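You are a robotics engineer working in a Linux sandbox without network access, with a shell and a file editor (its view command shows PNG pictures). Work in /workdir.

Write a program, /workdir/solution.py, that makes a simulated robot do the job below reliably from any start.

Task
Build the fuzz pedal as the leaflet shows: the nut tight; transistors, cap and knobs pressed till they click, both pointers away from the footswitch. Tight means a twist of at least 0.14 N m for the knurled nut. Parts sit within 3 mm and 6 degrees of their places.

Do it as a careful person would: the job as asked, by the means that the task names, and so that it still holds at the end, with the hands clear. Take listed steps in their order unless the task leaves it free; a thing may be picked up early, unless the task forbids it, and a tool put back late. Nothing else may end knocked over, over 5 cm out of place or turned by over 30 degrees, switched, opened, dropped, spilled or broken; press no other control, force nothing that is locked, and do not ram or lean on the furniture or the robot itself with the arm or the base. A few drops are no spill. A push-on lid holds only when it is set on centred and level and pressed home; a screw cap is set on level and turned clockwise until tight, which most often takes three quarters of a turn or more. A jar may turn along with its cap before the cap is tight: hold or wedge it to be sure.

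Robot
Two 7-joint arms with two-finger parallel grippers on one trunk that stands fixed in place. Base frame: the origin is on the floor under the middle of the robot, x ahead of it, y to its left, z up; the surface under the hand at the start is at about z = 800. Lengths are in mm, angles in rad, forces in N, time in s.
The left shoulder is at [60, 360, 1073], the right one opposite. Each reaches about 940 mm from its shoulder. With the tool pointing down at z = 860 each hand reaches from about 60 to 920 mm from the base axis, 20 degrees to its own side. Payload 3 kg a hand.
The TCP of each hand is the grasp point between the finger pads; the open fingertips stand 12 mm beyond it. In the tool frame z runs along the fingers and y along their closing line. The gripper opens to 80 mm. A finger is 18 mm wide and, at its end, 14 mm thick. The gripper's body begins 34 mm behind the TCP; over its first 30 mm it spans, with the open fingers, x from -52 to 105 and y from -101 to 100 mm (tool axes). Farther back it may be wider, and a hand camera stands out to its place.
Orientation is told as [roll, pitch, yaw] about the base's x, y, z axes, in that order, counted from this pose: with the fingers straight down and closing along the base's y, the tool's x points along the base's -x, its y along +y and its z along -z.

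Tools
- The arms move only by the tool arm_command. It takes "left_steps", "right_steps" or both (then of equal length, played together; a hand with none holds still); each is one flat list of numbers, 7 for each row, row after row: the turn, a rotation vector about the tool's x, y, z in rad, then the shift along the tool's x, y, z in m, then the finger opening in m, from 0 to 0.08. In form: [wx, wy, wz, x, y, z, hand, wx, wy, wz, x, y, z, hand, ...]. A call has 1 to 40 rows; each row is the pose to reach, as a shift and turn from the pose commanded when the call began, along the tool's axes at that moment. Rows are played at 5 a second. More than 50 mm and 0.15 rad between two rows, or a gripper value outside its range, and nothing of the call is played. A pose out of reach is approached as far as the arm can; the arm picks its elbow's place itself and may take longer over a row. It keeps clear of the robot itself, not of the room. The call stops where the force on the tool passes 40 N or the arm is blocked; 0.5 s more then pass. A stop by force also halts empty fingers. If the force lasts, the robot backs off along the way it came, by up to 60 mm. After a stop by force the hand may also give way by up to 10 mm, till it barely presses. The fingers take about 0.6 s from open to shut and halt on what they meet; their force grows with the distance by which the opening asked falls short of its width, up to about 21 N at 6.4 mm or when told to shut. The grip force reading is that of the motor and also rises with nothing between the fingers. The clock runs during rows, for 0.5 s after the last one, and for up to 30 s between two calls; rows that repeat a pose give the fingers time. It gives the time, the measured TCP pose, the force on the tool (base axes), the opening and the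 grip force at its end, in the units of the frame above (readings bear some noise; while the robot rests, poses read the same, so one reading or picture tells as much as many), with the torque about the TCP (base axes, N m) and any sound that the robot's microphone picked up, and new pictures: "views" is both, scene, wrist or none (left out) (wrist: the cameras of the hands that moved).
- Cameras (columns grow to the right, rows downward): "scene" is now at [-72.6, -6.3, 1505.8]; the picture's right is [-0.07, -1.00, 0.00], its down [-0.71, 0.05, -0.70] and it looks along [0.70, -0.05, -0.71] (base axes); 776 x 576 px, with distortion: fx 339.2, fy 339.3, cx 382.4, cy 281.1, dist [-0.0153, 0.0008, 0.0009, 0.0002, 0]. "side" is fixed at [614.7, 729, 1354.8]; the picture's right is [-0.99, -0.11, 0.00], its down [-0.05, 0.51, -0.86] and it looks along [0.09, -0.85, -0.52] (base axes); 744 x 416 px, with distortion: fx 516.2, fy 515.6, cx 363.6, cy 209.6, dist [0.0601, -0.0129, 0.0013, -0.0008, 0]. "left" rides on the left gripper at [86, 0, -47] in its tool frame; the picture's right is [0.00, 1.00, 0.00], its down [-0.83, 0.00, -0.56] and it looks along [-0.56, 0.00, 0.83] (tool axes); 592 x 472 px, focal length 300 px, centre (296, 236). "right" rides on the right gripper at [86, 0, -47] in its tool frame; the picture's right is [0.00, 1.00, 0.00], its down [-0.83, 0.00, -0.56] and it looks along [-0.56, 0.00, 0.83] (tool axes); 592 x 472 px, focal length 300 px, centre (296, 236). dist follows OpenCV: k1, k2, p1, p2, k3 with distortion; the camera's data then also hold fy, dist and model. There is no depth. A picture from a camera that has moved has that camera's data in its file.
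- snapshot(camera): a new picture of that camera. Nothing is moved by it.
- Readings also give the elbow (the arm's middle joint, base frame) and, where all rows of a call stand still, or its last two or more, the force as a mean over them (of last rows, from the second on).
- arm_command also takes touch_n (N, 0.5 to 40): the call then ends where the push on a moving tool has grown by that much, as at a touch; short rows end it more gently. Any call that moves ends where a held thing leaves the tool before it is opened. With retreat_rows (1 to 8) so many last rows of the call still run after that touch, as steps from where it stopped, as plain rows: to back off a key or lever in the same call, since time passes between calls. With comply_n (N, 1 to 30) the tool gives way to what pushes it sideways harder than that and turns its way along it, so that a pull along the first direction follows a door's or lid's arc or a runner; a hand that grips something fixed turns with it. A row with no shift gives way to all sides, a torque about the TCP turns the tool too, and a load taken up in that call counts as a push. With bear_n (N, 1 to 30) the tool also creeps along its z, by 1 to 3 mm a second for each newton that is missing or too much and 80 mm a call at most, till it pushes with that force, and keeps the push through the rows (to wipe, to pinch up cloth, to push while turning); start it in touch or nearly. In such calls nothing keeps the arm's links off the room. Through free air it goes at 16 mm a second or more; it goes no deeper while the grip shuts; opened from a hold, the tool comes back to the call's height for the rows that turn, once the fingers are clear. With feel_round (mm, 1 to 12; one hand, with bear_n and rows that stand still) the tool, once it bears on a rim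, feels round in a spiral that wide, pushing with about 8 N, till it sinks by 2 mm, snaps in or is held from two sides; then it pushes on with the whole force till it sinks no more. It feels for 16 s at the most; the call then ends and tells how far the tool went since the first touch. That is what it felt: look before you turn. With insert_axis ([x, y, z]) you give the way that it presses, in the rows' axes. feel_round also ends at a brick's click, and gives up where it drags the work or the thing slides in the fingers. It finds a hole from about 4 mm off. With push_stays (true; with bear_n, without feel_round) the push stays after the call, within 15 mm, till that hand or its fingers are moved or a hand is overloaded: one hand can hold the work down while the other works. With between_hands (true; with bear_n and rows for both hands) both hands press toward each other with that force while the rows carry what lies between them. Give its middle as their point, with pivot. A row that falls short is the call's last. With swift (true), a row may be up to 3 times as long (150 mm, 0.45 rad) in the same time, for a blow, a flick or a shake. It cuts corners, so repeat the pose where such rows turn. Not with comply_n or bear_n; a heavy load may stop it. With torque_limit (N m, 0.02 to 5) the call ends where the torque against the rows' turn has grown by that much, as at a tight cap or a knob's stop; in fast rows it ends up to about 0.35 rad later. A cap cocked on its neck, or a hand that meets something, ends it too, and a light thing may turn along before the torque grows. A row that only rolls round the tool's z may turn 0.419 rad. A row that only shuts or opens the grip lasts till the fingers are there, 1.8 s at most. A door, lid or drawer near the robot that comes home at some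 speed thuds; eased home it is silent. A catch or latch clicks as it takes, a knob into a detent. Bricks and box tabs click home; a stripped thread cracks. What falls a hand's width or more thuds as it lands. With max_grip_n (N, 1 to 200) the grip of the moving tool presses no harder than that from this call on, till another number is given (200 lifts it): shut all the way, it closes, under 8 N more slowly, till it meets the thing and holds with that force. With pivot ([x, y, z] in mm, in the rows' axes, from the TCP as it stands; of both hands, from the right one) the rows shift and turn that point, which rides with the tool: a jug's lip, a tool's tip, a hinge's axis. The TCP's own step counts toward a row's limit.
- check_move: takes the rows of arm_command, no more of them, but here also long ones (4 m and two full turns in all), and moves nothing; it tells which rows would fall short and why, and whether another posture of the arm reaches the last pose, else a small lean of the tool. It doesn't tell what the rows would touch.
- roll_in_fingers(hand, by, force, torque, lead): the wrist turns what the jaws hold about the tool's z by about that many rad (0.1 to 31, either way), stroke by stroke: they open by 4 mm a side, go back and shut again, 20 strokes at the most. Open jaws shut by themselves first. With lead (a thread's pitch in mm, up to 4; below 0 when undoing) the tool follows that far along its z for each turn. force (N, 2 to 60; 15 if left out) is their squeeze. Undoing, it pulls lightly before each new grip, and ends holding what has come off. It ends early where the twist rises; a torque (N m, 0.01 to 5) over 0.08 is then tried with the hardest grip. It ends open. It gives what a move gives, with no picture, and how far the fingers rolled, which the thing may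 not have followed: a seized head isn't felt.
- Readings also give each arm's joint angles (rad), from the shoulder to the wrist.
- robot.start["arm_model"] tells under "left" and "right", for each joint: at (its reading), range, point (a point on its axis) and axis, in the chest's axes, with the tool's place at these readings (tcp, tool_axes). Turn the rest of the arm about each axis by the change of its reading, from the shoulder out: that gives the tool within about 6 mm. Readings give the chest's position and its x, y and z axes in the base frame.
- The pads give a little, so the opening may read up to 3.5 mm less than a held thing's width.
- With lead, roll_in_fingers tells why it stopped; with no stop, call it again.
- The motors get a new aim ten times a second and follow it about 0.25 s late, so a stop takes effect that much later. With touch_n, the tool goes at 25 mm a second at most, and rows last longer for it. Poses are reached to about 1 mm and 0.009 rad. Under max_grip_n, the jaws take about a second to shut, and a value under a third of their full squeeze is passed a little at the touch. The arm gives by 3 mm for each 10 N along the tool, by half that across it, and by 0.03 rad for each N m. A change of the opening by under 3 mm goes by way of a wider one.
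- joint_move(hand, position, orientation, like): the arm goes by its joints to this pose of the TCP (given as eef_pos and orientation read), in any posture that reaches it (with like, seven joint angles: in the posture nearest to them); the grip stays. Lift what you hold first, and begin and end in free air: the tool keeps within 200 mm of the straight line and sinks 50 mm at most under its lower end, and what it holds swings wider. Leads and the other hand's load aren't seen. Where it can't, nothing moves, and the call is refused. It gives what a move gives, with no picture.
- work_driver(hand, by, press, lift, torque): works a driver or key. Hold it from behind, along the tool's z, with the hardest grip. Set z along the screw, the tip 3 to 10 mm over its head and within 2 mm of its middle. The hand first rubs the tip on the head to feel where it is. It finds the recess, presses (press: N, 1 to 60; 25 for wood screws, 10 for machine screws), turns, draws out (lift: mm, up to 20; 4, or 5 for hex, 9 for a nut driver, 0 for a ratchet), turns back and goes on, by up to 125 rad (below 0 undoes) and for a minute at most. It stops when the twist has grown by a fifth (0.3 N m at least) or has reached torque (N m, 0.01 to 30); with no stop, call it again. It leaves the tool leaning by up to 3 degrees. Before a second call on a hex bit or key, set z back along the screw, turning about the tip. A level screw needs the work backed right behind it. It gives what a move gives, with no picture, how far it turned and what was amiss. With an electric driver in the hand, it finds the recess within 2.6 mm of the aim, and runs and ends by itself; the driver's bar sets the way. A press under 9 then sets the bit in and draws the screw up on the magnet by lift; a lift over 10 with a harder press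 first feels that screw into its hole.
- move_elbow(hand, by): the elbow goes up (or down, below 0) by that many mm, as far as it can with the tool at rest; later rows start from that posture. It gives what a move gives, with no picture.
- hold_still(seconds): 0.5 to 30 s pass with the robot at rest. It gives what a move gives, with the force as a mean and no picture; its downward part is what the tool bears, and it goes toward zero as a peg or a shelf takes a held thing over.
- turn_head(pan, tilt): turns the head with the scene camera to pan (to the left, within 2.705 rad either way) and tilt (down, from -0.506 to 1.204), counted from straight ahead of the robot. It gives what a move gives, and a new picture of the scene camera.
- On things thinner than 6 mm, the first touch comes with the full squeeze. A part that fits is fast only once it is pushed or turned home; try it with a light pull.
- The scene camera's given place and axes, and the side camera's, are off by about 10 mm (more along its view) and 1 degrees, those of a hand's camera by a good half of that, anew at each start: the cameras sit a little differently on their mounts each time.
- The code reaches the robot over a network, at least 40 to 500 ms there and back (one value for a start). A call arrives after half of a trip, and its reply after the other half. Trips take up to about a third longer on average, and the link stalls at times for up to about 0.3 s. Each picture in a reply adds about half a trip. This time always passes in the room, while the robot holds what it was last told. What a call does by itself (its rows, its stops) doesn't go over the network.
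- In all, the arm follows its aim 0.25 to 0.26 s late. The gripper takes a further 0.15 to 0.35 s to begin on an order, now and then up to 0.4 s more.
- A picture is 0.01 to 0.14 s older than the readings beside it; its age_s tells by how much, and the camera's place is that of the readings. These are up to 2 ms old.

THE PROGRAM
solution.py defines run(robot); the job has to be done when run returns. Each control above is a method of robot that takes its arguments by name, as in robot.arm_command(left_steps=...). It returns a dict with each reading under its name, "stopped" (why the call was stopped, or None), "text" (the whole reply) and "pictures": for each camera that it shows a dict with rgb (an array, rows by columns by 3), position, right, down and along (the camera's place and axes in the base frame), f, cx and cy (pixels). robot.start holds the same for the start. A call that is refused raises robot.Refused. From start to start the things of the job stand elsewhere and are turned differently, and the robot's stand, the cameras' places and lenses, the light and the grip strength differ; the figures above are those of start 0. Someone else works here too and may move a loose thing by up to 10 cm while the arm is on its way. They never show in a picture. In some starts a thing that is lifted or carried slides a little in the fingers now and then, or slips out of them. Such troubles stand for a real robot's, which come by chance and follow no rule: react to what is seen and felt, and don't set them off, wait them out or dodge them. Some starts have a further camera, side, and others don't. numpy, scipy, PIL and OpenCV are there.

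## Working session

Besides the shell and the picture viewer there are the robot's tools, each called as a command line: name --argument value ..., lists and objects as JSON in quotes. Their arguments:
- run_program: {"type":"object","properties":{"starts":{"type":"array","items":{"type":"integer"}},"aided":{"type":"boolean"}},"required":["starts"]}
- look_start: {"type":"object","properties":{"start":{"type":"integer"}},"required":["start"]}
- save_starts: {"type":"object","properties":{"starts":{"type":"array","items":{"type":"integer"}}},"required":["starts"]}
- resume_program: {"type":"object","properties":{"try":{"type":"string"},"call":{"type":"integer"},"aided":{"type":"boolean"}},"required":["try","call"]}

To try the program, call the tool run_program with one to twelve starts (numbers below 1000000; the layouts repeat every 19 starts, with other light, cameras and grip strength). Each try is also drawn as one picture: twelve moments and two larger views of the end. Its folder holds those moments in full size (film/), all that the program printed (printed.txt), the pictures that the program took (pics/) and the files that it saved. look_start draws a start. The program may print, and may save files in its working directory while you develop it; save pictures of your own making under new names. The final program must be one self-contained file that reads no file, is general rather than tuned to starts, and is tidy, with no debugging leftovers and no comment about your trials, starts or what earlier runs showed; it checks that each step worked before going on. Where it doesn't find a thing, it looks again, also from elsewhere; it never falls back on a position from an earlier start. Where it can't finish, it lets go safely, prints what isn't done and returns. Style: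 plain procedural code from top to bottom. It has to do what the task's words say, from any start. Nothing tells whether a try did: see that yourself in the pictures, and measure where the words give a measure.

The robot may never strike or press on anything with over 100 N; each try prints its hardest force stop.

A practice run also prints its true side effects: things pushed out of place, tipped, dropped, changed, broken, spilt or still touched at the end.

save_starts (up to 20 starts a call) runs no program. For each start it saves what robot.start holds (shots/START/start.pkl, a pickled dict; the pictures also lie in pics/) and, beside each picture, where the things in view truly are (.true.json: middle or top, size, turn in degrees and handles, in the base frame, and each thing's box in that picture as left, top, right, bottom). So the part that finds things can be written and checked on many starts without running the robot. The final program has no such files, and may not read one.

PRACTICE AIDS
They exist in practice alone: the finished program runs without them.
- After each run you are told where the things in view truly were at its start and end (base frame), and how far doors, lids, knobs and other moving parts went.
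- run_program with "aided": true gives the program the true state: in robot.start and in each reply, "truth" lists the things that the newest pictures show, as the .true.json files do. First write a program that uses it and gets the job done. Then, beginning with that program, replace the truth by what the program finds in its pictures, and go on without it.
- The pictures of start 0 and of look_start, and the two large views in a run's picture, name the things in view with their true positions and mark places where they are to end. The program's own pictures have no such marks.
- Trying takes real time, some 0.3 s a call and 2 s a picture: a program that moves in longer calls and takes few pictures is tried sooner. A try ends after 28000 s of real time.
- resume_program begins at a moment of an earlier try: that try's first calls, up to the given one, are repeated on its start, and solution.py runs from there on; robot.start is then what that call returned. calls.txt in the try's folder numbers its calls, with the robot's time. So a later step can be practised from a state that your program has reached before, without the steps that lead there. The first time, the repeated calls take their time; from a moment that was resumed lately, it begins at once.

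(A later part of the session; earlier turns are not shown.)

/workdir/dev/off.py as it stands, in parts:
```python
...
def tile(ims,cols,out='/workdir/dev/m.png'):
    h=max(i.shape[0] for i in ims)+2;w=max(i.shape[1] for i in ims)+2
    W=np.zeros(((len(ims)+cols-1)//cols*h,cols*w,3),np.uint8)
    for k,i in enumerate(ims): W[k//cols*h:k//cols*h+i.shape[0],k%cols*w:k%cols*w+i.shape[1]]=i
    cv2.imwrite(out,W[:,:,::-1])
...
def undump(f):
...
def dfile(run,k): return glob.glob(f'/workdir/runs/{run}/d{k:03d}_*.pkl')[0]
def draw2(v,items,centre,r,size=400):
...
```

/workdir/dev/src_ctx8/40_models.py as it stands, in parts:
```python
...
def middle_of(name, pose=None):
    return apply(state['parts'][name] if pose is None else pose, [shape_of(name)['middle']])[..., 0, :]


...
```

```bash
cd /workdir; cat src/80_handle.py src/90_main.py dev/dbg.py
```

```text
# ---------------------------------------------------------------- handling the parts

RUN_IN = np.array([7, 2.5, 0])
NUDGES = [np.vstack([np.zeros((2, 3)), apply(spin(turn), ring_points(radius, 0, 4))]) for radius, turn in ((0.7, 0), (1.2, 0.8), (1.0, 0))]
SLIDES = ((0, 0), (3.5, 0), (7, 0), (1.5, 0.17), (1.5, -0.17))


def squeeze(robot, hand, span):
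    """Shuts the fingers gently, then fully. Tells whether they hold something of this width."""
    set_opening(robot, hand, 0, max_grip_n=6)
    follow(robot, hand, [tool_pose(hand)] * 4, max_grip_n=200)
    log('  grip', hand, span, width(hand), state['reading'][hand + '_grip_force'])  #DBG
    return max(span - 3.5, 1.5) < width(hand) < span + 2


def release(robot, hand, clearance=RELEASE):
    """Opens the fingers and draws them up and away."""
    state['held'].pop(hand, None)
    set_opening(robot, hand, width(hand) + 1.5 + clearance)
    move(robot, hand, backed(tool_pose(hand), 35), 9)
    update_heights()


def pick(robot, name, plan):
    """Takes the part up, unless it has been moved meanwhile. Tells whether the hand holds it."""
    hand, pose = plan['hand'], state['parts'][name]
    goal = pose @ plan['closing']
    if not travel(robot, hand, backed(goal, 32), plan['opening']):
        return False
    views = [photo(robot, hand)]
    seen = refine(name, pose, views, (4, 2.5, 1.5, 1, 0.7), SLIDING)
    marks, moved = agreement(name, seen, views), np.linalg.norm(middle_of(name, seen) - middle_of(name))
    log('  over', name, np.round(marks, 2), round(moved, 2))  #DBG
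    dump('over', name=name, views=views, pose=seen)  #DBG
    if marks[0] < 0.3 or moved > 2:
        return False
    stopped = approach(robot, hand, goal, (20, 9, 4, 0), 1.5, 4, unit(goal[:3, 3] - backed(goal, 1)[:3, 3]))
    log('  down', stopped, round(miss(hand, goal), 2))  #DBG
    if miss(hand, goal) > 2.8:
        move(robot, hand, backed(tool_pose(hand), 35), 9)
        return False
    if not squeeze(robot, hand, plan['span']) and not (plan['use'] == 'rest' and width(hand) > 2):
        release(robot, hand, plan['opening'] - width(hand) - 1.5)
        return False
    offset = inverse(tool_pose(hand)) @ goal
    state['held'][hand] = name, pose_of(offset[:3, 3] * [1, 0, 1], turn_of(offset) * [0, 1, 0]) @ inverse(plan['grasp'])
    bed = (modelled_heights([name]) > TABLE_Z) * (apply(pose, shape_of(name)['corners'])[:, 2].min() - 2)
    state['clutter'] = np.maximum(state['clutter'], bed * (bed > MAT_Z + 2))
    update_heights()
    move(robot, hand, backed(tool_pose(hand), 40), 7)
    return hand in state['held']


def set_down(robot, hand):
    """Puts what the hand holds on a roomy place on the mat, not too far away."""
    name, load = state['held'][hand]
    model = shape_of(name)
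    room = cv2.distanceTransform(np.uint8(np.abs(state['heights'][0] - MAT_Z) < 2), cv2.DIST_L2, 5)

    def landings(x):
        spots = apply(state['parts']['mat'], np.c_[x[:, :2], 0 * x[:, 0]])
        leaning = spin(x[:, 2]) @ pitch(x[:, 3]) @ DOWN
        corners = apply(leaning @ load, model['corners'])
        bottom = corners[..., 2].min(1)
        lowest = np.minimum(bottom, apply(leaning, finger_points(0))[..., 2].min(1) - 1.2)
        tools = pose_of(spots - np.c_[corners[..., :2].mean(1), lowest]) @ leaning
        costs = (landing_costs(name, tools @ load) + 0.3 * x[:, 3] ** 2 + 0.3 * (bottom - lowest)
                 + 0.005 * np.linalg.norm(spots[:, :2] - (560, 0), axis=1) + 0.08 * np.maximum(model['size'].max() / 2 + 45 - room[cells(spots)], 0))
        return tools, costs + pose_costs(hand, tools, width(hand), width(hand) + 18)
    x, cost = minimise(lambda x: landings(x)[1], ((-80, 80), (-235, 235), (-3.5, 3.5), (-0.5, 0.85)))
    goal = landings(x)[0][0]
    log('  set down', name, x[0].round(2), round(cost, 1), round(np.degrees(tilt_of(goal @ load))))  #DBG
    if travel(robot, hand, raised(goal, 30)):
        approach(robot, hand, goal, (18, 10, -0.3), 0.8, 2.5)
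    release(robot, hand, 16)


def hand_over(robot, giver):
    """Passes a transistor that is held by its peg to the other hand. Returns the hand that holds it by its can, or None."""
    (name, load), taker = state['held'][giver], other_hand(giver)
    can = grips_of(name)[0]

    def taking_costs(x):
        grasps, _, _, costs = grasps_of(can, x)
        seats = seating_poses(name, inverse(grasps), x[:, 7])
        return costs + holding_costs(name, 'seat', inverse(grasps)) + pose_costs(taker, seats, can['span'], can['span'] + RELEASE)
    x, cost = minimise(taking_costs, ((0, 0), (-0.5, 0), (-2, 2), (0, 8), (14, 14), (0, 0), (0, 0), (-3.5, 3.5)))
    grasp = grasps_of(can, x)[0][0]
    grasp = spin(heading(load[2, :3]) - heading(grasp[:3, 0])) @ grasp
    up, side = -unit(load[2, :3] + grasp[:3, 2]), SIDE[giver] * unit(grasp[:3, 2] - load[2, :3])
    upright = pose_of(turn=Rotation.from_matrix([np.cross(side, up), side, up]).as_rotvec())

    def meeting_costs(x):
        meetings = pose_of(x[:, :3], x[:, 3:]) @ upright
        return (pose_costs(giver, meetings @ inverse(load), 4, 12) + pose_costs(taker, meetings @ grasp, 9, 24)
                + pose_costs(taker, meetings @ grasp @ pose_of((0, 0, -150)), 24, 24) + np.sum(x[:, 3:] ** 2, 1))
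    x, meeting_cost = minimise(meeting_costs, ((520, 680), (-30, 30), (980, 1020), (-0.4, 0.4), (-0.4, 0.4), (-0.9, 0.9)))
    meeting = pose_of(x[0, :3], x[0, 3:]) @ upright
    log('  meeting', x[0].round(2), round(cost, 1), round(meeting_cost, 1))  #DBG
    if cost + meeting_cost > IMPOSSIBLE or not travel(robot, giver, meeting @ inverse(load)):
        return None
    views = [photo(robot, giver)]
    if travel(robot, taker, meeting @ grasp @ pose_of((0, 0, -150)), 24):
        for shift in ((0, 22, -50), (0, -22, -50), (0, 0, -32)):
            move(robot, taker, meeting @ grasp @ pose_of(shift), 20)
            views.append(photo(robot, taker))
    pose = refine(name, tool_pose(giver) @ load, views, (6, 4, 2.5, 1.5, 1, 0.7), (9, 9, 9, 0.5, 0.5, 0.5))
    marks = agreement(name, pose, views)
    log('  offered', (inverse(tool_pose(giver) @ load) @ pose)[:3, 2:].T.round(2).tolist(), np.round(marks, 2))  #DBG
    dump('offer', name=name, views=views, pose=pose)  #DBG
    taken = False
    if giver in state['held'] and len(views) > 1 and marks[0] > 0.35:
        stopped = approach(robot, taker, pose @ grasp, (24, 14, 8, 4, 2, 0), 1, 4, (pose @ grasp)[:3, 2])
        log('  taking', stopped, round(miss(taker, pose @ grasp), 2))  #DBG
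        taken = miss(taker, pose @ grasp) < 2.2 and squeeze(robot, taker, can['span'])
    if taken:
        state['held'].pop(giver, None)
        state['held'][taker] = name, inverse(tool_pose(taker)) @ pose
    leaver = giver if taken else taker
    set_opening(robot, leaver, 24)
    move(robot, leaver, tool_pose(leaver) @ pose_of((0, 0, -150)), 12)
    travel(robot, leaver, PARKED[leaver])
    return taker if taker in state['held'] else None


def measure_load(robot, hand):
    """Corrects the pose of the held part from a picture, as it may have slid. Tells whether the picture shows it."""
    views = [photo(robot, hand)]
    if hand not in state['held']:
        return False
    (name, load), tool = state['held'][hand], tool_pose(hand)
    spreads = (0.4, 0.2, 1.2, 0.04 if name == 'cover' else 0.01, 0.04, 0.2 if 'knob' in name else 0.01)
    fits = [refine(name, tool @ pose_of((0, 0, slide)) @ pitch(turn) @ load, views, (8, 5, 3, 2, 1.2, 0.7), spreads, tool)
            for slide, turn in SLIDES]
    shares = np.array([agreement(name, pose, views)[0] for pose in fits])
    pose = fits[np.argmax(shares - 0.08 * np.any(SLIDES, 1))]
    log('  in hand', ((middle_of(name, pose) - middle_of(name, tool @ load)) @ tool[:3, :3]).round(2), np.degrees(turn_of(pose @ inverse(tool @ load)) @ tool[:3, :3]).round(1), np.round(shares, 2), width(hand), middle_of(name, pose).round(1), truth(name))  #DBG
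    dump('held', name=name, views=views, pose=pose)  #DBG
    state['held'][hand] = name, inverse(tool) @ pose
    state['parts'][name] = pose
    return shares.max() > 0.35


def feel_for_seat(robot, hand, goal, nudges):
    """Lowers the held part till it touches. Where that is on a rim, lifts it a little and tries beside.

    Returns how far above the goal it ends; nothing once it has clicked."""
    (name, load), clicks = state['held'][hand], state['clicks']
    step, force, near = (0.35, 2, 1.2) if name in TRANSISTORS else (0.8, 4, 2.5)
    stopped = approach(robot, hand, goal, [*(SEATS[name][3] + RUN_IN), -1.5], step, force, point=load[:3, 3])
    log('  lowered', stopped, ((tool_pose(hand) @ load)[:3, 3] - (goal @ load)[:3, 3]).round(2), truth(name))  #DBG
    for nudge in nudges:
        gap = tool_pose(hand)[2, 3] - goal[2, 3]
        if gap < near or hand not in state['held'] or state['clicks'] > clicks:
            break
        move(robot, hand, pose_of(nudge) @ raised(goal, gap + 2))
        stopped = move(robot, hand, raised(tool_pose(hand), -gap - 3.5), step, touch_n=force)
        log('  peck', stopped, ((tool_pose(hand) @ load)[:3, 3] - (goal @ load)[:3, 3]).round(2), truth(name))  #DBG
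    return (tool_pose(hand)[2, 3] - goal[2, 3]) * (state['clicks'] == clicks)


def insert(robot, hand):
    """Sets the held part on its seat, presses it in if it is a cap or a knob, and lets go. Tells whether it went on."""
    name, load = state['held'][hand]
    entry, clicks = SEATS[name][3], state['clicks']
    (turn,), cost = minimise(lambda x: pose_costs(hand, seating_poses(name, load, x[:, 0]), width(hand) + 1, width(hand) + 1 + RELEASE),
                             ((-3.5, 3.5),), 3)
    if cost > 3: log('  seating', name, turn.round(2), round(cost, 1))  #DBG
    if not travel(robot, hand, raised(seating_poses(name, load, turn)[0], entry + 14)):
        return False
    for nudges in NUDGES:
        if not measure_load(robot, hand):
            return False
        goal = seating_poses(name, state['held'][hand][1], turn)[0]
        gap = feel_for_seat(robot, hand, goal, nudges)
        if hand not in state['held']:
            return False
        if gap < (2.5 if name in PRESSED_ON + ('nut',) else 3.5):
            break
        move(robot, hand, raised(goal, entry + 14), 4)
    else:
        return False
    if name in PRESSED_ON and state['clicks'] == clicks:
        stopped = move(robot, hand, raised(tool_pose(hand), -7), 0.6, touch_n=10)
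        log('  pressed', stopped, (tool_pose(hand)[:3, 3] - goal[:3, 3]).round(2))  #DBG
    if name in PRESSED_ON and state['clicks'] > clicks:
        state['fastened'].append(name)
    release(robot, hand)
    return name in state['parts']


def press_down(robot, names, force):
    """Presses with the fingertips on one part, or on two side by side."""
    tops = np.array([apply(state['parts'][name], [shape_of(name)['size'] * UP])[0] for name in names])
    opening = max(np.linalg.norm(tops[0, :2] - tops[-1, :2]) - 14.5, 0)
    above = pose_of(np.r_[tops.mean(0)[:2], tops[:, 2].max() + 4]) @ spin(heading(state['parts']['base'][:3, 0]))

    def poses(x):
        return above @ pitch(x[:, 0]) @ spin(np.pi * np.round(x[:, 1])) @ DOWN @ pose_of((0, 0, -TIP))
    plans = {hand: minimise(lambda x: pose_costs(hand, poses(x), opening, opening) + 9 * x[:, 0] ** 2, ((-0.35, 0.35), (0, 1)), 3)
             for hand in HANDS}
    hand = min(HANDS, key=lambda hand: plans[hand][1])
    goal = poses(plans[hand][0])[0]
    log('  press', names, hand, plans[hand])  #DBG
    if plans[hand][1] < IMPOSSIBLE and travel(robot, hand, raised(goal, 30), opening):
        stopped = approach(robot, hand, goal, (12, 5, 0, -9 - 0.45 * force), 0.6, force)
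        log('  pressed', stopped, (tool_pose(hand)[:3, 3] - goal[:3, 3]).round(2), state['reading'][hand + '_ft_force'])  #DBG
        move(robot, hand, raised(tool_pose(hand), 45), 7)


def roll(robot, hand, angle, step, **options):
    """Turns the tool clockwise about its own axis. Tells whether the twist stopped it."""
    count = int(np.ceil(abs(angle) / step))
    stopped = follow(robot, hand, list(tool_pose(hand) @ spin(np.arange(1, count + 1) * angle / count)), **options)
    if options: log('   roll', round(angle, 2), options['torque_limit'], stopped, tool_pose(hand)[:3, 3].round(1), joints(hand)[6], state['reading'][hand + '_torque'], state['reading'][hand + '_ft_force'], width(hand))  #DBG
    return 'torque' in (stopped or '')


def turn_nut(robot, twist):
    """Runs the nut down stroke by stroke, bearing on it so that the pedal stays put. Tells whether it took this twist."""
    upright = pose_of(seat_of('nut')[:3, 3] + (15.5 - SEATS['nut'][2]) * UP) @ DOWN
    hand = min(HANDS, key=lambda hand: np.linalg.norm(upright[:3, 3] - shoulder(hand)))
    start = upright @ spin(SIDE[hand] * (solve_joints(hand, upright[None])[0][0, 6] - MIDDLE_ROLL) - 2.1)
    if not travel(robot, hand, raised(start, 35), 32):
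        return False
    snug = tight = False
    slips = 0
    for stroke in range(18):
        if approach(robot, hand, start, (12, 4, 0) if stroke == 0 else (0, 0), 2, 4) or not squeeze(robot, hand, 21.5):
            break
        begun = joints(hand)[6]
        if snug:
            tight = roll(robot, hand, 0.9, 0.04, bear_n=4, torque_limit=twist)
            snug, slips = False, slips + 1
        else:
            snug = roll(robot, hand, 4.2, 0.2, bear_n=4, torque_limit=0.08)
        if tight or slips == 3:
            break
        follow(robot, hand, [tool_pose(hand)] * 3, 32)
        for _ in range(3):
            if abs(joints(hand)[6] - begun) > 0.2:
                roll(robot, hand, SIDE[hand] * (joints(hand)[6] - begun), 0.3)
    release(robot, hand)
    return tight


# ---------------------------------------------------------------- the job

def move_aside(robot, name):
    """Brings a loose part to a roomy place on the mat."""
    plan = plan_grasp(name, ['rest']) if locate(robot, name) else None
    log(' ASIDE', name, plan and plan['cost'])  #DBG
    if plan and pick(robot, name, plan):
        set_down(robot, plan['hand'])


def fetch_early(robot):
    """Moves the parts that would be out of reach behind the pedal by the time they are needed."""
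    loose, blocked = dict(state['parts']), []
    for name in SEATS:
        if name in loose and name != 'board' and plan_grasp(name) is None:
            blocked.append(name)
        state['parts'][name] = seat_of(name)
    state['parts'] = loose
    update_heights()
    for name in blocked:
        move_aside(robot, name)


def plan_with_room(robot, name):
    """Plans a grasp. If there is none, doubts the low things seen round the part, and then moves its nearest loose neighbour."""
    plan = plan_grasp(name)
    if plan is None:
        near = cv2.dilate(modelled_heights([name]), disc(30)) > TABLE_Z
        state['clutter'][near & (state['clutter'] < MAT_Z + 12)] = 0
        plan = plan_grasp(name)
        log(' NO PLAN', name, plan is not None)  #DBG
    gaps = {other: np.linalg.norm(apply(pose, shape_of(other)['edges'][:, 0]) - middle_of(name), axis=1).min()
            for other, pose in state['parts'].items() if other not in state['fitted'] + ['mat', name]}
    if plan is None and min(gaps.values(), default=np.inf) < 90:
        move_aside(robot, min(gaps, key=gaps.get))
    return plan


def fit_part(robot, name, attempt):
    """One attempt to bring a part onto its seat, or at least to a place from which that can be done."""
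    if not locate(robot, name):
        return
    if attempt > 0:
        inspect(robot, *[name] * bool(sits(name)))
    if next_step() != (fit_part, name):
        return
    plan = plan_with_room(robot, name)
    log(' plan', name, plan and (plan['hand'], plan['use'], round(plan['cost'], 1), plan['span'], round(plan['opening']), round(np.degrees(lean_of(state['parts'][name] @ plan['closing'])))))  #DBG
    if plan is None or not pick(robot, name, plan):
        return
    hand = hand_over(robot, plan['hand']) if plan['use'] == 'pass' else plan['hand']
    if hand is not None and plan['use'] != 'rest' and insert(robot, hand):
        inspect(robot, name)
    for hand in list(state['held']):
        set_down(robot, hand)


def look_again(robot, name, attempt):
    """A part that has clicked home can't be taken off again. If it still looks wrong, that is only noted."""
    state['parts'][name] = seat_of(name)
    inspect(robot, name)
    if name not in state['fitted']:
        state['fitted'].append(name)
        state['askew'].append(name)


def press_home(robot, name, attempt):
    """Presses a cap or knob till it clicks; the transistors both at once, since the board would tip under one."""
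    names, clicks = TRANSISTORS if name in TRANSISTORS else (name,), state['clicks']
    loose = sum(not is_home(each) for each in names)
    press_down(robot, names, min(20 + 6 * attempt, 32))
    inspect(robot, *names)
    if state['clicks'] >= clicks + max(loose, 1) or (name in TRANSISTORS and all(map(is_home, names))):
        state['fastened'] += names


def tighten_nut(robot, name, attempt):
    tight = turn_nut(robot, max(0.185 - 0.015 * attempt, 0.155))
    inspect(robot, name)
    if tight and is_home(name):
        state['fastened'].append(name)


FASTENINGS = {'transistor 2': press_home, 'nut': tighten_nut, 'cap': press_home, 'cream knob': press_home, 'blue knob': press_home}
ATTEMPTS = {fit_part: 10, look_again: 10, press_home: 4, tighten_nut: 4}


def next_step():
    """The first step of the leaflet that isn't done: an action and the part's name."""
    for name in SEATS:
        if name not in state['fitted']:
            return look_again if name in state['fastened'] else fit_part, name
        if name in FASTENINGS and name not in state['fastened']:
            return FASTENINGS[name], name
    return None


def build(robot):
    """Does the leaflet's steps in their order. Returns what went wrong, or None."""
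    high = overview(robot)
    calibrate(sum(high, []))
    find_mat(sum(high, []))
    if 'mat' not in state['parts']:
        return 'the work mat was not found'
    note_clutter(high)
    survey(robot, high)
    if not any(locate(robot, 'base') for _ in range(3)):
        return 'the base was not found'
    fetch_early(robot)
    attempts = {}
    while next_step():
        action, name = step = next_step()
        attempts[step] = attempts.get(step, -1) + 1
        if attempts[step] == ATTEMPTS[action]:
            return f"the {name} could not be {'fitted' if action is fit_part else 'fastened'}"
        log('STEP', action.__name__, name, attempts[step])  #DBG
        action(robot, name, attempts[step])
    return None


def run(robot):
    start_state(robot)
    try:
        trouble = build(robot)
    except robot.Refused as refusal:
        trouble = f'a move was refused ({refusal})'
    for hand in list(state['held']):
        set_down(robot, hand)
    for hand in HANDS:
        travel(robot, hand, PARKED[hand])
    undone = [name for name in SEATS if name not in state['fitted'] or name in FASTENINGS and name not in state['fastened']]
    print('The pedal is built.' if trouble is None else f"Stopped, as {trouble}. Not done: {', '.join(undone)}.")
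    if state['askew']:
        print(f"These have clicked home but look askew: {', '.join(state['askew'])}.")
    log('END', trouble, state['askew'])  #DBG


import pickle, time, os
KIND={'pedal base':'base','fuzz circuit board':'board','pedal cover':'cover','nine volt battery':'battery','germanium transistor':'transistor','knurled nut':'nut','footswitch cap':'cap','pointer knob':'knob'}
_T0=time.time(); _N=[0]
def log(*a):
    a=[(x[:18]+('TOUCH' if 'force on the tool changed' in x else 'TORQUE' if 'torque grew' in x else x[18:90]) if isinstance(x,str) and x.startswith('stopped') else x) for x in a]
    with open('log.txt','a') as f, np.printoptions(suppress=True,precision=2,legacy='1.25'): print(int(state['reading']['time_s']),*a,file=f)
def dump(kind,**k):
    _N[0]+=1
    def slim(x):
        if isinstance(x,list): return [slim(y) for y in x]
        if isinstance(x,dict) and 'rgb' in x: return {**{a:b for a,b in x.items() if a not in('rgb','layer','features')},'jpg':cv2.imencode('.jpg',x['rgb'][:,:,::-1],[1,97])[1]}
        return x
    st={a:b for a,b in state.items() if a not in('heights','random','reading','clutter','doubts','solid','support')}
    st['clutter']=np.uint16(state['clutter'][::2,::2]*10); st['reading']={a:b for a,b in state['reading'].items() if a!='pictures'}
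    import gzip
    with gzip.open(f"d{_N[0]:03d}_{kind}_{k.get('name','').replace(' ','')}.pkl",'wb',1) as f: pickle.dump({'state':st,**{a:slim(b) for a,b in k.items()}},f)
    log('   dump',_N[0],kind,'real',int(time.time()-_T0))
def truth(name):
    t=state['reading'].get('truth')
    if not t: return ''
    t=[x for x in (t['things'] if isinstance(t,dict) else t) if KIND.get(x['name'],'#') in name]
    if not t: return 'TRUE unseen'
    c=middle_of(name) if name in state['parts'] else np.zeros(3); x=min(t,key=lambda x:np.linalg.norm(c-x['centre']))
    return f"TRUE {x['centre']} y{x['yaw']} t{x['tilt']}"
def restore(robot,f):
    import gzip
    d=pickle.load(gzip.open(f,'rb')); state.clear(); state.update(d['state']); state['clutter']=np.kron(state['clutter']/10,np.ones((2,2))).astype(np.float32)
    state['doubts']=[]; state['random']=np.random.default_rng(0); take_reading(robot.start); update_heights(); return d
```

```bash
cd /workdir; cp -r src dev/src_ctx9; ls; ls dev; cat dev/mk.sh dev/ed.py dev/L dev/A; cat dev/off.py dev/t_why.py; ls -d */036* 2>/dev/null
```

```text
dev
pics
runs
shots
solution.py
src
start0
A
L
all.png
ba.py
cache
dbg.py
ed.py
lib0.py
list.py
m.png
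m1.png
m2.png
main_data.py
main_x.py
meas.py
mk.sh
mont.py
names.py
o1.txt
o2.txt
off.py
src_ctx5
src_ctx6
src_ctx7
src_ctx8
src_ctx9
t_arm.py
t_cal.py
t_cap.py
t_cl.py
t_close.py
t_col.py
t_dep.py
t_dims.py
t_far.py
t_find.py
t_fit.py
t_hard.py
t_ik.py
t_ik2.py
t_leaf.py
t_map.py
t_map2.py
t_plan.py
t_prof.py
t_ptr.py
t_show.py
t_spot.py
t_v.py
t_why.py
t_why2.py
t_x.py
v.py
#!/bin/bash
cd /workdir; cat src/[0-8]*.py dev/dbg.py "${@:-src/90_main.py}" > solution.py; python3 -c "import ast;ast.parse(open('solution.py').read())"
def sub(f,a,b):
    s=open(f).read(); assert s.count(a)==1,(f,a[:50],s.count(a)); open(f,'w').write(s.replace(a,b))
def between(f,a,b,new):
    s=open(f).read(); i=s.index(a); j=s.index(b,i) if b else len(s); open(f,'w').write(s[:i]+new+s[j:])
A,S,V,M,F,D,T,G,H,J=['/workdir/src/'+n+'.py' for n in '10_arm 20_space 30_survey 40_models 50_fit 60_find 65_track 70_grasp 80_handle 90_main'.split()]
#!/bin/bash
# L run [grep -v pattern] : short log
d=$(ls -d /workdir/runs/*$1 | tail -1); grep -v "spot\|dump${2:+\\|$2}" $d/log.txt | sed 's/np.float64//g; s/  */ /g' | cut -c1-${W:-170}
#!/usr/bin/env python3
"""A run... : anomalies only"""
import sys,glob,re,os
W=int(os.environ.get('W',130))
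def nums(s): return [float(x) for x in re.findall(r'-?\d+\.?\d*(?:e-?\d+)?',s)]
for r in sys.argv[1:]:
  for d in sorted(glob.glob(f'/workdir/runs/*{r}*')):
    print('==',os.path.basename(d)); out=[]; pecks=0; prev=None
    for l in open(d+'/log.txt'):
        l=re.sub(r' +',' ',l.replace('np.float64','').strip()); w=l.split(); k=w[1] if len(w)>1 else ''
        if k=='peck': pecks+=1; continue
        if pecks>5: out.append(f'{w[0]} ({pecks} pecks)')
        pecks=0
        show=k in('DROP','HARD','ASIDE','NO','travel','END','seating','meeting','offered','taking') or (k=='STEP' and w[-1]!='0') or (k=='inspect' and 'False' in l) or (k=='plan' and 'seat' not in l) or (k=='heard:' and 'snap' not in l)
        if k=='locate':
            m=nums(re.findall(r'\[[^\]]*\]',l)[1]); off=nums(re.findall(r'\[[^\]]*\]',l)[2]); show=m[0]<.5 or m[1]<.25 or max(map(abs,off))>4
        if k=='over': m=nums(l.split('[')[1]); show=m[0]<.3 or m[-1]>2
        if k=='down': show=float(w[-1])>2.8
        if k=='grip': show=not float(w[3])-3.5<float(w[4])<float(w[3])+2
        if k=='in': b=re.findall(r'\[[^\]]*\]',l); show=max(nums(b[2]))<.4 or max(map(abs,nums(b[0])))>2 or max(map(abs,nums(b[1])))>5
        if k=='survey': show=bool(re.search(r"[\[ ]'[a-z 12]+'[,\]]",re.sub(r'\([^)]*\)','',l))); l=re.sub(r'\([^)]*\),? ?','',l)
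        if k=='assembly':
            b=re.findall(r'\[[^\]]*\]',l); show=float(w[2])<.5 or max(map(abs,nums(b[0])))>1.8
        if show: out.append(l[:W])
    print('\n'.join(out))
import pickle,glob,sys,time,json,os,re
log=print
def dump(*a,**k): pass
def truth(*a): return ''
for _f in sorted(glob.glob('/workdir/src/[0-8]*.py')): exec(compile(open(_f).read(),_f,'exec'))
class Rb: pass
def load(n):
    f=glob.glob(f'/workdir/runs/02[34]_start{n}/survey.pkl')[0]
    d=pickle.load(open(f,'rb')); r=Rb(); r.start=d['start']; start_state(r)
    d['low']=[p for p in d['low'] if len(p)==2]
    c=f'/workdir/dev/cache/cal{n}.pkl'
    if os.path.exists(c): state['correction']=pickle.load(open(c,'rb'))
    for p in d['high']+d['low']:
        for v in p:
            T=v['given']@inverse(CAMERA_MOUNT); v.setdefault('nearest',135)
            v.setdefault('fingers',[T@spin(a)@pose_of((0,v['opening']/2,0)) for a in (0,np.pi)])
    return d
def true_things(n):
    T={}
    for f in glob.glob(f'/workdir/shots/{n%19}/pics/*.true.json'):
        for x in json.load(open(f))['things']: T[(x['name'],tuple(x['centre']))]=x
    return list(T.values())
ALL=[3,95,97,99,100,101,102,105,107,109,110,111,113]
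def tile(ims,cols,out='/workdir/dev/m.png'):
    h=max(i.shape[0] for i in ims)+2;w=max(i.shape[1] for i in ims)+2
    W=np.zeros(((len(ims)+cols-1)//cols*h,cols*w,3),np.uint8)
    for k,i in enumerate(ims): W[k//cols*h:k//cols*h+i.shape[0],k%cols*w:k%cols*w+i.shape[1]]=i
    cv2.imwrite(out,W[:,:,::-1])
KIND={'pedal base':'base','fuzz circuit board':'board','pedal cover':'cover','nine volt battery':'battery','germanium transistor':'transistor','knurled nut':'nut','footswitch cap':'cap','pointer knob':'knob'}
def true_pose(t,kind):
    m=SHAPES[kind]; yaw=np.radians(t['yaw']+(0 if kind=='battery' else 90))
    P=pose_of(t['centre'])@spin(yaw+(np.pi if kind=='battery' else 0))@pose_of(-m['middle'])
    return P
def draw(v,model,pose,size=200,pad=1.5,edges=True):
    c=project(v,apply(pose,model['corners'])); mid=(c.min(0)+c.max(0))/2; r=np.ptp(c,axis=0).max()/2*pad; s=size/2/r
    M=np.array([[-s,0,size/2+s*mid[0]],[0,-s,size/2+s*mid[1]]])
    im=cv2.warpAffine(v['rgb'],M,(size,size),flags=cv2.INTER_CUBIC); im=(255*(im/255.)**0.8).astype(np.uint8)
    if edges:
        for p in project(v,apply(pose,outline(model,eye_in(pose,v))[0]))@M[:,:2].T+M[:,2]:
            x,y=np.round(p).astype(int)
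            if 0<=x<size and 0<=y<size: im[y:y+1+(s>3),x:x+1+(s>3)]=(255,0,255)
    return im
cv2.setNumThreads(1)
NEW=[116,120,126,128,132]
def load2(n):
    d=pickle.load(open(glob.glob(f'/workdir/runs/02[67]_start{n}/survey.pkl')[0],'rb')); r=Rb(); r.start=d['start']; start_state(r)
    state['correction']=d['correction']; c=f'/workdir/dev/cache/mat{n}.pkl'
    if not os.path.exists(c):
        find_mat(sum(d['high'],[])); pickle.dump((state['parts'],state['tint']),open(c,'wb'))
    state['parts'],state['tint']=pickle.load(open(c,'rb'))
    for t,_ in d['close']:
        if KIND[t['name']] in ('base','cover'): state['parts'][KIND[t['name']]]=true_pose(t,KIND[t['name']])
    return d
def name_of(t,pairs):
    k=KIND[t['name']]
    if k!='knob': return k
    v=pairs[0][0]; c=sample(v['rgb'],project(v,t['centre']+ring_points(4,2,12)))
    return 'blue knob' if likeness(c,v['hand'],'blue').mean()>0.3 else 'cream knob'
import gzip
def undump(f):
    d=pickle.load(gzip.open(f,'rb'))
    def fat(x):
        if isinstance(x,list): return [fat(y) for y in x]
        if isinstance(x,dict) and 'jpg' in x: return {**x,'rgb':np.ascontiguousarray(cv2.imdecode(x['jpg'],1)[:,:,::-1])}
        return x
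    state.clear(); state.update(d['state']); state['clutter']=np.kron(state['clutter']/10,np.ones((2,2))).astype(np.float32); state['doubts']=[]; state['random']=np.random.default_rng(0)
    d={k:fat(v) for k,v in d.items()}
    if 'pairs' in d: d['views']=sum(d['pairs'],[])
    return d
def dfile(run,k): return glob.glob(f'/workdir/runs/{run}/d{k:03d}_*.pkl')[0]
def draw2(v,items,centre,r,size=400):
    mid=project(v,[centre])[0]; s=size/2/(r*300/np.linalg.norm(camera(v)[:3,3]-centre))
    M=np.array([[-s,0,size/2+s*mid[0]],[0,-s,size/2+s*mid[1]]])
    im=cv2.warpAffine(v['rgb'],M,(size,size),flags=cv2.INTER_CUBIC); im=(255*(im/255.)**0.8).astype(np.uint8)
    for name,pose in items:
        for p in project(v,apply(pose,shown_edges(v,name,pose)[0]))@M[:,:2].T+M[:,2]:
            x,y=np.round(p).astype(int)
            if 0<=x<size and 0<=y<size: im[y:y+2,x:x+2]=(255,0,255)
    return im
# t_why.py run:k:name : best grasp and which limits it breaks
exec(open('/workdir/dev/off.py').read())
log=lambda *a:None
np.set_printoptions(precision=2,suppress=True,linewidth=200)
for a in sys.argv[1:]:
    run,k,name=a.split(':'); name=name.replace('_',' ')
    d=undump(dfile(run,int(k))); update_heights(without=name); P=state['parts'][name]; print(a,middle_of(name).round(),np.degrees(tilt_of(P)).round(),np.degrees(heading(P[:3,2])).round())
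    for way in grips_of(name):
      for use in way['uses'][-1:]:
        for hand in HANDS:
            if np.linalg.norm(middle_of(name)-shoulder(hand))>990: continue
            x,c=minimise(lambda x: grasp_costs(hand,name,way,use,x),GRASP_BOUNDS,20)
            g,cl,op,hc=grasps_of(way,x); pk=P@cl; ang,bey=solve_joints(hand,pk)
            f=np.minimum(*(room_under(apply(pk,finger_points(o))) for o in (way['span'],op)))[0]; b=room_under(apply(pk,BODY_POINTS))[0]
            print(' ',way['span'],use,hand[0],'cost %.1f hold %.1f lean %.0f beyond %.1f fing %.1f body %.1f arm %.1f'%(c,hc[0],np.degrees(lean_of(pk))[0],bey[0],f[0],b[0],arm_room(hand,ang)[0]),'close',pk[0,:3,1],'cam',pk[0,:3,0],'q',ang[0])
runs/036_start190
runs/036_start192
runs/036_start193
runs/036_start194
runs/036_start196
runs/036_start198
runs/036_start200
runs/036_start202
runs/036_start204
runs/036_start205
runs/036_start206
runs/036_start208
```

```bash
cd /workdir; for d in $(ls -d */036_start*); do echo $d; grep -h "inspect board\|assembly" $d/log.txt | cut -c1-170 | awk 'NR<=2 || 0' ; done 2>/dev/null | head -50
```

```text
runs/036_start190
321  assembly 0.65 [-0.9  0.1 -0.1] [614.1  -0.  812. ] 0.1 TRUE [614.0, 0.0, 846.0] y-90.0 t0
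321  inspect board [-0.3  0.6  0.2] [ 0.2  0.5 -0.3] [   0.7     0.81 1822.38] True TRUE [647.0, 0.0, 846.0] y-90.0 t0
runs/036_start192
299  assembly 0.74 [-0.2  0.2 -0.3] [764.8 -50.  812. ] 0.1 TRUE [765.0, -50.0, 846.0] y-90.0 t0
348  assembly 0.8 [-0.1 -0.3  0.1] [764.7 -50.3 812. ] -0.1 TRUE [765.0, -50.0, 846.0] y-90.0 t0
runs/036_start193
267  assembly 0.71 [-0.2 -0.2  0.3] [715.2 100.  812.1] 0.2 TRUE [715.0, 100.0, 846.0] y-90.0 t0
267  inspect board [0.1 0.5 0.8] [-0.2  0.5  0.1] [   0.65    0.8  1689.84] True TRUE [748.0, 101.0, 846.0] y-90.0 t0
runs/036_start194
299  assembly 0.73 [-0.  -0.2 -0.1] [764.9   0.  812. ] -0.1 TRUE [765.0, 0.0, 846.0] y-90.0 t0
299  inspect board [0.5 0.7 0.4] [0.3 0.2 0.7] [   0.76    0.79 1836.51] True TRUE [798.0, 0.0, 846.0] y-89.0 t0
runs/036_start196
250  assembly 0.79 [-0.3  0.1 -0.8] [664.6 -50.4 812. ] -0.1 TRUE [665.0, -50.0, 846.0] y-90.0 t0
250  inspect board [-0.2 -0.6 -0.5] [ 0.   0.4 -1.7] [   0.76    0.79 1893.98] True TRUE [697.0, -51.0, 846.0] y-92.0 t0
runs/036_start198
503  assembly 0.77 [-0.3  0.3 -0.1] [714.4 -99.7 812. ] 0.2 TRUE [715.0, -100.0, 846.0] y-90.0 t0
503  inspect board [-0.3 -0.   0.1] [0.2 0.2 0.3] [   0.8    0.8 2012.6] True TRUE [747.0, -100.0, 846.0] y-90.0 t0
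runs/036_start200
269  assembly 0.76 [-0.5  0.4 -0.7] [ 715.2 -100.   812. ] -0.0 TRUE [715.0, -100.0, 846.0] y-90.0 t0
314  assembly 0.75 [-0.2  0.1 -0.6] [715.  -99.9 812. ] 0.0 TRUE [715.0, -100.0, 846.0] y-90.0 t0
runs/036_start202
282  assembly 0.78 [-0.2 -0.  -0.1] [714.9 -50.1 812. ] 0.0 TRUE [715.0, -50.0, 846.0] y-90.0 t0
282  inspect board [-0.4 -0.5  0.1] [ 0.1  0.3 -0.3] [   0.78    0.8  1996.79] True TRUE [747.0, -50.0, 846.0] y-90.0 t0
runs/036_start204
328  assembly 0.73 [ 0.7  0.4 -0.5] [715.5  50.  812. ] -0.1 TRUE [716.0, 50.0, 846.0] y-90.0 t0
328  inspect board [ 0.1 -0.1 -0.3] [0.  0.3 0. ] [   0.82    0.79 2032.59] True TRUE [748.0, 50.0, 846.0] y-90.0 t0
runs/036_start205
260  assembly 0.74 [ 0.7  0.1 -0.7] [716.   49.6 812. ] -0.1 TRUE [716.0, 50.0, 846.0] y-90.0 t0
260  inspect board [ 0.5 -0.2 -0.3] [-0.2  0.1  0. ] [   0.73    0.79 1824.27] True TRUE [749.0, 49.0, 846.0] y-90.0 t0
runs/036_start206
284  assembly 0.75 [0.3 0.3 0.2] [715.1 -49.8 810.7] 0.1 TRUE [715.0, -50.0, 846.0] y-90.0 t0
284  inspect board [0.8 0.4 0.5] [ 0.5  0.  -0.1] [   0.74    0.77 1778.17] True TRUE [749.0, -49.0, 846.0] y-90.0 t0
runs/036_start208
269  assembly 0.78 [-0.6  0.1 -0.6] [764.9   0.  812. ] -0.1 TRUE [765.0, 0.0, 846.0] y-90.0 t0
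269  inspect board [ 0.6  0.3 -0.2] [ 0.4  0.3 -0.1] [   0.78    0.84 2035.82] True TRUE [798.0, 0.0, 846.0] y-90.0 t0
```

```bash
cd /workdir; W=200 dev/L 036_start190 "roll\|elbow" | awk '/STEP tighten_nut/{p=1} p' | grep -v " grip right 21.5\| grip left 21.5" | head -60; echo; grep -h " grip " runs/036*/log.txt | awk '{k=$4; n[k]++; if(!(k in lo)||$5<lo[k])lo[k]=$5; if($5>hi[k])hi[k]=$5; s[k]=s[k]" "$5} END{for(k in n) print k,n[k],lo[k],hi[k], (n[k]<45? s[k]:"")}'
```

```text
947 STEP tighten_nut nut 0
1166 assembly 0.78 [ 1.2 1.9 -0.2] [615.9 2.4 812. ] 0.5 TRUE [614.0, 0.0, 846.0] y-91.0 t0
1166 inspect nut [-1.9 -1.8 -6.6] [-0.1 3.2 42.3] [ 0.75 0.59 223.6 ] False TRUE [554.0, 0.0, 859.0] y85.0 t0
1166 STEP look_again nut 0
1179 assembly 0.75 [-0.1 0. -0.1] [615.9 0.4 812. ] -1.5 TRUE [614.0, 0.0, 846.0] y-91.0 t0
1179 inspect nut [-1.8 -0. -6.4] [ 0.9 2.1 -5.1] [ 0.75 0.59 231.67] True TRUE [554.0, 0.0, 859.0] y85.0 t0
1179 STEP fit_part cap 0
1202 locate cap [491. 107. 806.4] tilt 0 yaw -1.1 [ 0.83 0.69 310.05] off [-0. -0.1 2.7] TRUE [491.0, 107.0, 806.0] y45.0 t0
1202 plan cap ('left', 'seat', 0.2, 22, 36, 1)
1218 over cap [ 0.71 0.82 86.11] 0.17
1226 down None 1.11
1230 grip left 22 21.0 42.0
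1238 in hand [0.11 0.04 0.31] [-0. -0.7 -0. ] [0.63 0.63 0.31 0.46 0.42] 21.0 [555.6 0.8 901.8] TRUE [556.0, 1.0, 902.0] y-6.0 t0
1244 lowered stopped in row 4 (TOUCH [0.33 0.15 6.43] TRUE [556.0, 0.0, 886.0] y-6.0 t1
1248 peck stopped in row 6 (TOUCH [ 0.33 -0.25 6.33] TRUE [557.0, 0.0, 886.0] y-5.0 t1
1252 peck stopped in row 9 (TOUCH [-0.89 -0.22 4.33] TRUE [555.0, 0.0, 884.0] y-5.0 t1
1255 peck stopped in row 4 (TOUCH [1.52 0.07 6.33] TRUE [558.0, 0.0, 886.0] y-6.0 t1
1259 peck stopped in row 6 (TOUCH [0.32 1.57 6.43] TRUE [556.0, 2.0, 886.0] y-6.0 t1
1264 peck stopped in row 13 TOUCH [-1.48 -0.43 -0.27] TRUE [555.0, 0.0, 880.0] y-6.0 t1
1266 pressed stopped in row 8 (TOUCH [-1.35 -0.42 -0.27]
1296 assembly 0.76 [ 0. -0. 0.1] [615.9 -0.4 812. ] -0.5 TRUE [614.0, 0.0, 846.0] y-91.0 t0
1296 inspect cap [-1.3 0.6 0.2] [ 1. -0.3 -46.9] [ 0.81 0.78 355.11] True TRUE [554.0, 0.0, 880.0] y-5.0 t0
1296 STEP press_home cap 0
1296 press ('cap',) right (array([[0. , 0.77]]), 1.5864804207907308e-08)
1314 heard: snap
1314 pressed stopped in row 23 TOUCH [-0.06 -0.59 -4.11] [-0.7, 0.6, 0.8]
1329 assembly 0.75 [0.2 0. 0.1] [616. -0.7 812. ] -0.4 TRUE [614.0, 0.0, 846.0] y-91.0 t0
1329 inspect cap [-0.7 0.3 -0.2] [ -1.2 0.7 -53.2] [ 0.82 0.73 332.97] True TRUE [555.0, 0.0, 880.0] y-5.0 t0
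1329 STEP fit_part cream knob 0
1353 locate cream knob [728.8 248.1 808.5] tilt 0 yaw 39.9 [ 0.66 0.71 351.77] off [ 0.2 0.2 -0. ] TRUE [729.0, 248.0, 808.0] y-48.0 t0
1353 plan cream knob ('left', 'seat', 0.6, 19.8, 34, 1)
1370 over cream knob [ 0.62 0.54 61.1 ] 0.63
1378 down None 2.41
1384 grip left 19.8 18.5 44.8
1394 in hand [ 0.2 -0.03 0.17] [ 0. -0.5 -8.1] [0.54 0.29 0.29 0.51 0.43] 18.4 [669.7 14.8 889.6] TRUE [669.0, 15.0, 890.0] y-86.0 t0
1403 heard: snap
1403 lowered stopped in row 15 TOUCH [-0.12 -0. -0.89] TRUE [669.0, 15.0, 865.0] y-94.0 t1
1423 assembly 0.77 [ 0.2 0.2 -0.2] [614.9 -0.3 812. ] -0.3 TRUE [615.0, 0.0, 846.0] y-91.0 t0
1423 inspect cream knob [-0.9 -0.4 -1. ] [-1.7 -1.4 -2.7] [ 0.68 0.65 348.79] True TRUE [669.0, 15.0, 864.0] y-94.0 t0
1423 STEP fit_part blue knob 0
1447 locate blue knob [752.8 76. 808.5] tilt 0 yaw -8.2 [ 0.63 0.75 365.98] off [-0.1 -0. -0. ] TRUE [753.0, 76.0, 808.0] y-98.0 t0
1447 plan blue knob ('left', 'seat', 0.8, 19.8, 34, 2)
1460 over blue knob [ 0.61 0.66 78.79] 0.52
1467 down None 0.5
1472 grip left 19.8 18.5 44.9
1480 in hand [-0.14 -0.43 0.17] [ 0. 0.3 -0.5] [0.71 0.35 0.33 0.57 0.41] 18.5 [669.9 -14.3 889.3] TRUE [669.0, -14.0, 889.0] y-92.0 t0
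1488 lowered None [-0.28 -0.3 0.11] TRUE [669.0, -15.0, 865.0] y-92.0 t0
1491 heard: snap
1491 pressed stopped in row 11 TOUCH [-0.18 -0.43 -0.8 ]
1519 assembly 0.86 [ 0.3 -0.4 -0.1] [614.6 -0.6 812. ] -0.8 TRUE [614.0, -1.0, 846.0] y-91.0 t0
1519 inspect blue knob [ 0.3 -0.2 -1.6] [-1.2 -0.5 -1.2] [ 0.69 0.81 446.17] True TRUE [669.0, -15.0, 864.0] y-92.0 t0
1529 END None []

19.8 21 17.9 18.7  18.5 18.5 18.6 18.5 18.6 18.6 18.6 18.4 18.6 18.3 18.5 18.1 18.7 18.2 17.9 18.7 18.5 18.5 18.6 18.2 18.5
9.2 22 8.2 9.2  8.5 8.9 8.9 8.7 9.1 8.9 8.7 8.8 8.3 8.9 9.0 8.2 8.3 8.6 9.2 8.6 8.6 8.6 8.6 8.8 8.8 8.8
25.6 7 25.7 26.4  26.4 26.2 25.9 25.8 25.7 26.2 25.9
22 11 20.7 21.4  21.0 21.2 21.3 21.1 21.2 21.4 21.0 21.2 21.3 20.7 20.8
48.2 14 46.7 47.4  46.9 46.9 47.1 47.4 47.4 46.7 46.7 46.9 46.9 47.1 46.9 47.3 47.2 47.2
48.3 13 47.7 52.8  47.9 48.4 48.1 48.2 48.5 52.8 52.8 48.3 47.7 48.3 48.4 48.2 49.4
58.2 9 57.7 58.2  58.0 57.8 57.9 57.7 57.8 57.7 58.2 57.8 57.9
21.5 88 20.2 21.5 
```

```bash
cd /workdir; ls runs/036_start190 | grep -v "^d0" ; cat runs/036_start190/printed.txt | tail; for d in runs/036_start{193,196,198,200,205,206}; do echo $d; W=150 dev/L $(basename $d) "roll\|elbow" | awk '/STEP fit_part cap/{p=1} /STEP fit_part cream/{p=0} p' | grep "lowered\|peck\|press\|heard\|inspect"; done
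```

```text
calls.txt
film
film.png
log.txt
pics
printed.txt
solution.py
The pedal is built.
runs/036_start193
1359 heard: thud
1661 lowered None [ 0.17 0.3 -0.64] TRUE [655.0, 101.0, 880.0] y-106.0 t0
1664 heard: snap
1664 pressed stopped in row 12 TOUCH [ 0.06 0.02 -1.84]
1685 inspect cap [-0.1 0.2 -0.8] [ 2.3 0.7 -101.6] [ 0.75 0.77 330.82] True TRUE [655.0, 100.0, 878.0] y-106.0 t0
runs/036_start196
1319 lowered None [ 0.69 -0.22 -1.03] TRUE [605.0, -50.0, 880.0] y-19.0 t2
1322 heard: snap
1322 pressed stopped in row 12 TOUCH [ 0.58 0.21 -2.43]
1335 inspect cap [-0.3 -0.3 -1.6] [ 0.9 -0.5 156.6] [ 0.88 0.69 327.39] True TRUE [605.0, -50.0, 878.0] y-19.0 t0
runs/036_start198
1184 lowered stopped in row 13 TOUCH [-0.05 -0.39 -0.41] TRUE [654.0, -100.0, 880.0] y29.0 t2
1187 heard: snap
1187 pressed stopped in row 11 TOUCH [-0.1 -0.37 -1.74]
1200 inspect cap [-0.1 -0.3 -1.1] [ 0. 1.9 -140.4] [ 0.84 0.79 363.37] True TRUE [654.0, -100.0, 878.0] y29.0 t0
runs/036_start200
1045 lowered None [-0.18 -0.01 0.41] TRUE [655.0, -98.0, 880.0] y-142.0 t1
1048 heard: snap
1048 pressed stopped in row 11 TOUCH [ 0.01 -0.09 -0.99]
1067 inspect cap [-0.3 -0.3 -1. ] [1.5 0.6 3.3] [ 0.83 0.75 343.14] True TRUE [654.0, -95.0, 878.0] y-145.0 t0
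runs/036_start205
1040 lowered None [ 0.13 -0.01 0.61] TRUE [656.0, 49.0, 880.0] y-17.0 t0
1042 heard: snap
1042 pressed stopped in row 8 (TOUCH [ 0.05 0.24 -0.59]
1063 inspect cap [ 0.3 0.2 -1. ] [0.7 0.7 4.9] [ 0.79 0.78 346.53] True TRUE [656.0, 50.0, 878.0] y-17.0 t0
runs/036_start206
1166 lowered stopped in row 13 TOUCH [-1.21 -0.33 -0.04] TRUE [659.0, -49.0, 880.0] y44.0 t2
1169 heard: snap
1169 pressed stopped in row 11 TOUCH [-1.29 -0.44 -1.26]
1183 inspect cap [-2.2 -0.6 0. ] [ 1.6 0.4 -48.1] [ 0.7 0.72 293.63] True TRUE [658.0, -48.0, 878.0] y43.0 t0
```

```bash
cd /workdir; ls runs/036_start190/d*cap* runs/036_start198/d*cap*; grep -n "" runs/036_start190/calls.txt | awk -F'[ :]+' '{print}' | awk '{ if ($0 ~ / 12[3-9][0-9]\.| 13[01][0-9]\./) print substr($0,1,150)}' | head -70
```

```text
runs/036_start190/d033_locate_cap.pkl
runs/036_start190/d034_over_cap.pkl
runs/036_start190/d035_held_cap.pkl
runs/036_start190/d036_inspect_cap.pkl
runs/036_start190/d037_inspect_cap.pkl
runs/036_start198/d037_locate_cap.pkl
runs/036_start198/d038_over_cap.pkl
runs/036_start198/d039_held_cap.pkl
runs/036_start198/d040_inspect_cap.pkl
528:528 1230.2 s arm_command
529:529 1232.7 s arm_command
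530:530 1234.2 s arm_command
531:531 1237.0 s arm_command
532:532 1238.2 s arm_command
533:533 1238.7 s snapshot
534:534 1240.6 s arm_command
535:535 1241.9 s arm_command
536:536 1243.2 s arm_command
537:537 1244.9 s arm_command
538:538 1246.2 s arm_command
539:539 1248.5 s arm_command
540:540 1249.7 s arm_command
541:541 1252.5 s arm_command
542:542 1253.7 s arm_command
543:543 1255.6 s arm_command
544:544 1256.7 s arm_command
545:545 1259.0 s arm_command
546:546 1260.1 s arm_command
547:547 1264.0 s arm_command
548:548 1266.6 s arm_command
549:549 1268.2 s arm_command
550:550 1270.0 s arm_command
551:551 1275.0 s arm_command
552:552 1276.3 s move_elbow
553:553 1277.6 s arm_command
554:554 1281.6 s arm_command
555:555 1283.0 s move_elbow
556:556 1284.4 s arm_command
557:557 1284.9 s snapshot
558:558 1286.5 s arm_command
559:559 1287.0 s snapshot
560:560 1292.2 s arm_command
561:561 1293.9 s move_elbow
562:562 1294.4 s snapshot
563:563 1296.1 s arm_command
564:564 1296.8 s snapshot
565:565 1301.9 s arm_command
566:566 1303.4 s move_elbow
567:567 1305.4 s arm_command
568:568 1307.0 s arm_command
569:569 1308.4 s arm_command
570:570 1314.0 s arm_command
571:571 1316.3 s arm_command
572:572 1318.2 s arm_command
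573:573 1319.5 s arm_command
```

```bash
cd /workdir; cat > dev/t_x.py <<'E'
exec(open('/workdir/dev/off.py').read())
ims=[]
for run,k in (('036_start190',36),('036_start190',37),('036_start198',40)):
    d=undump(dfile(run,k)); c=middle_of('cap')-[0,0,6]
    for v in d['views'][::2]: ims.append(draw2(v,[],c,26,330))
tile(ims[::2]+ims[1::2],3)
E
OMP_NUM_THREADS=1 python3 dev/t_x.py
```

```text
(no output)
```

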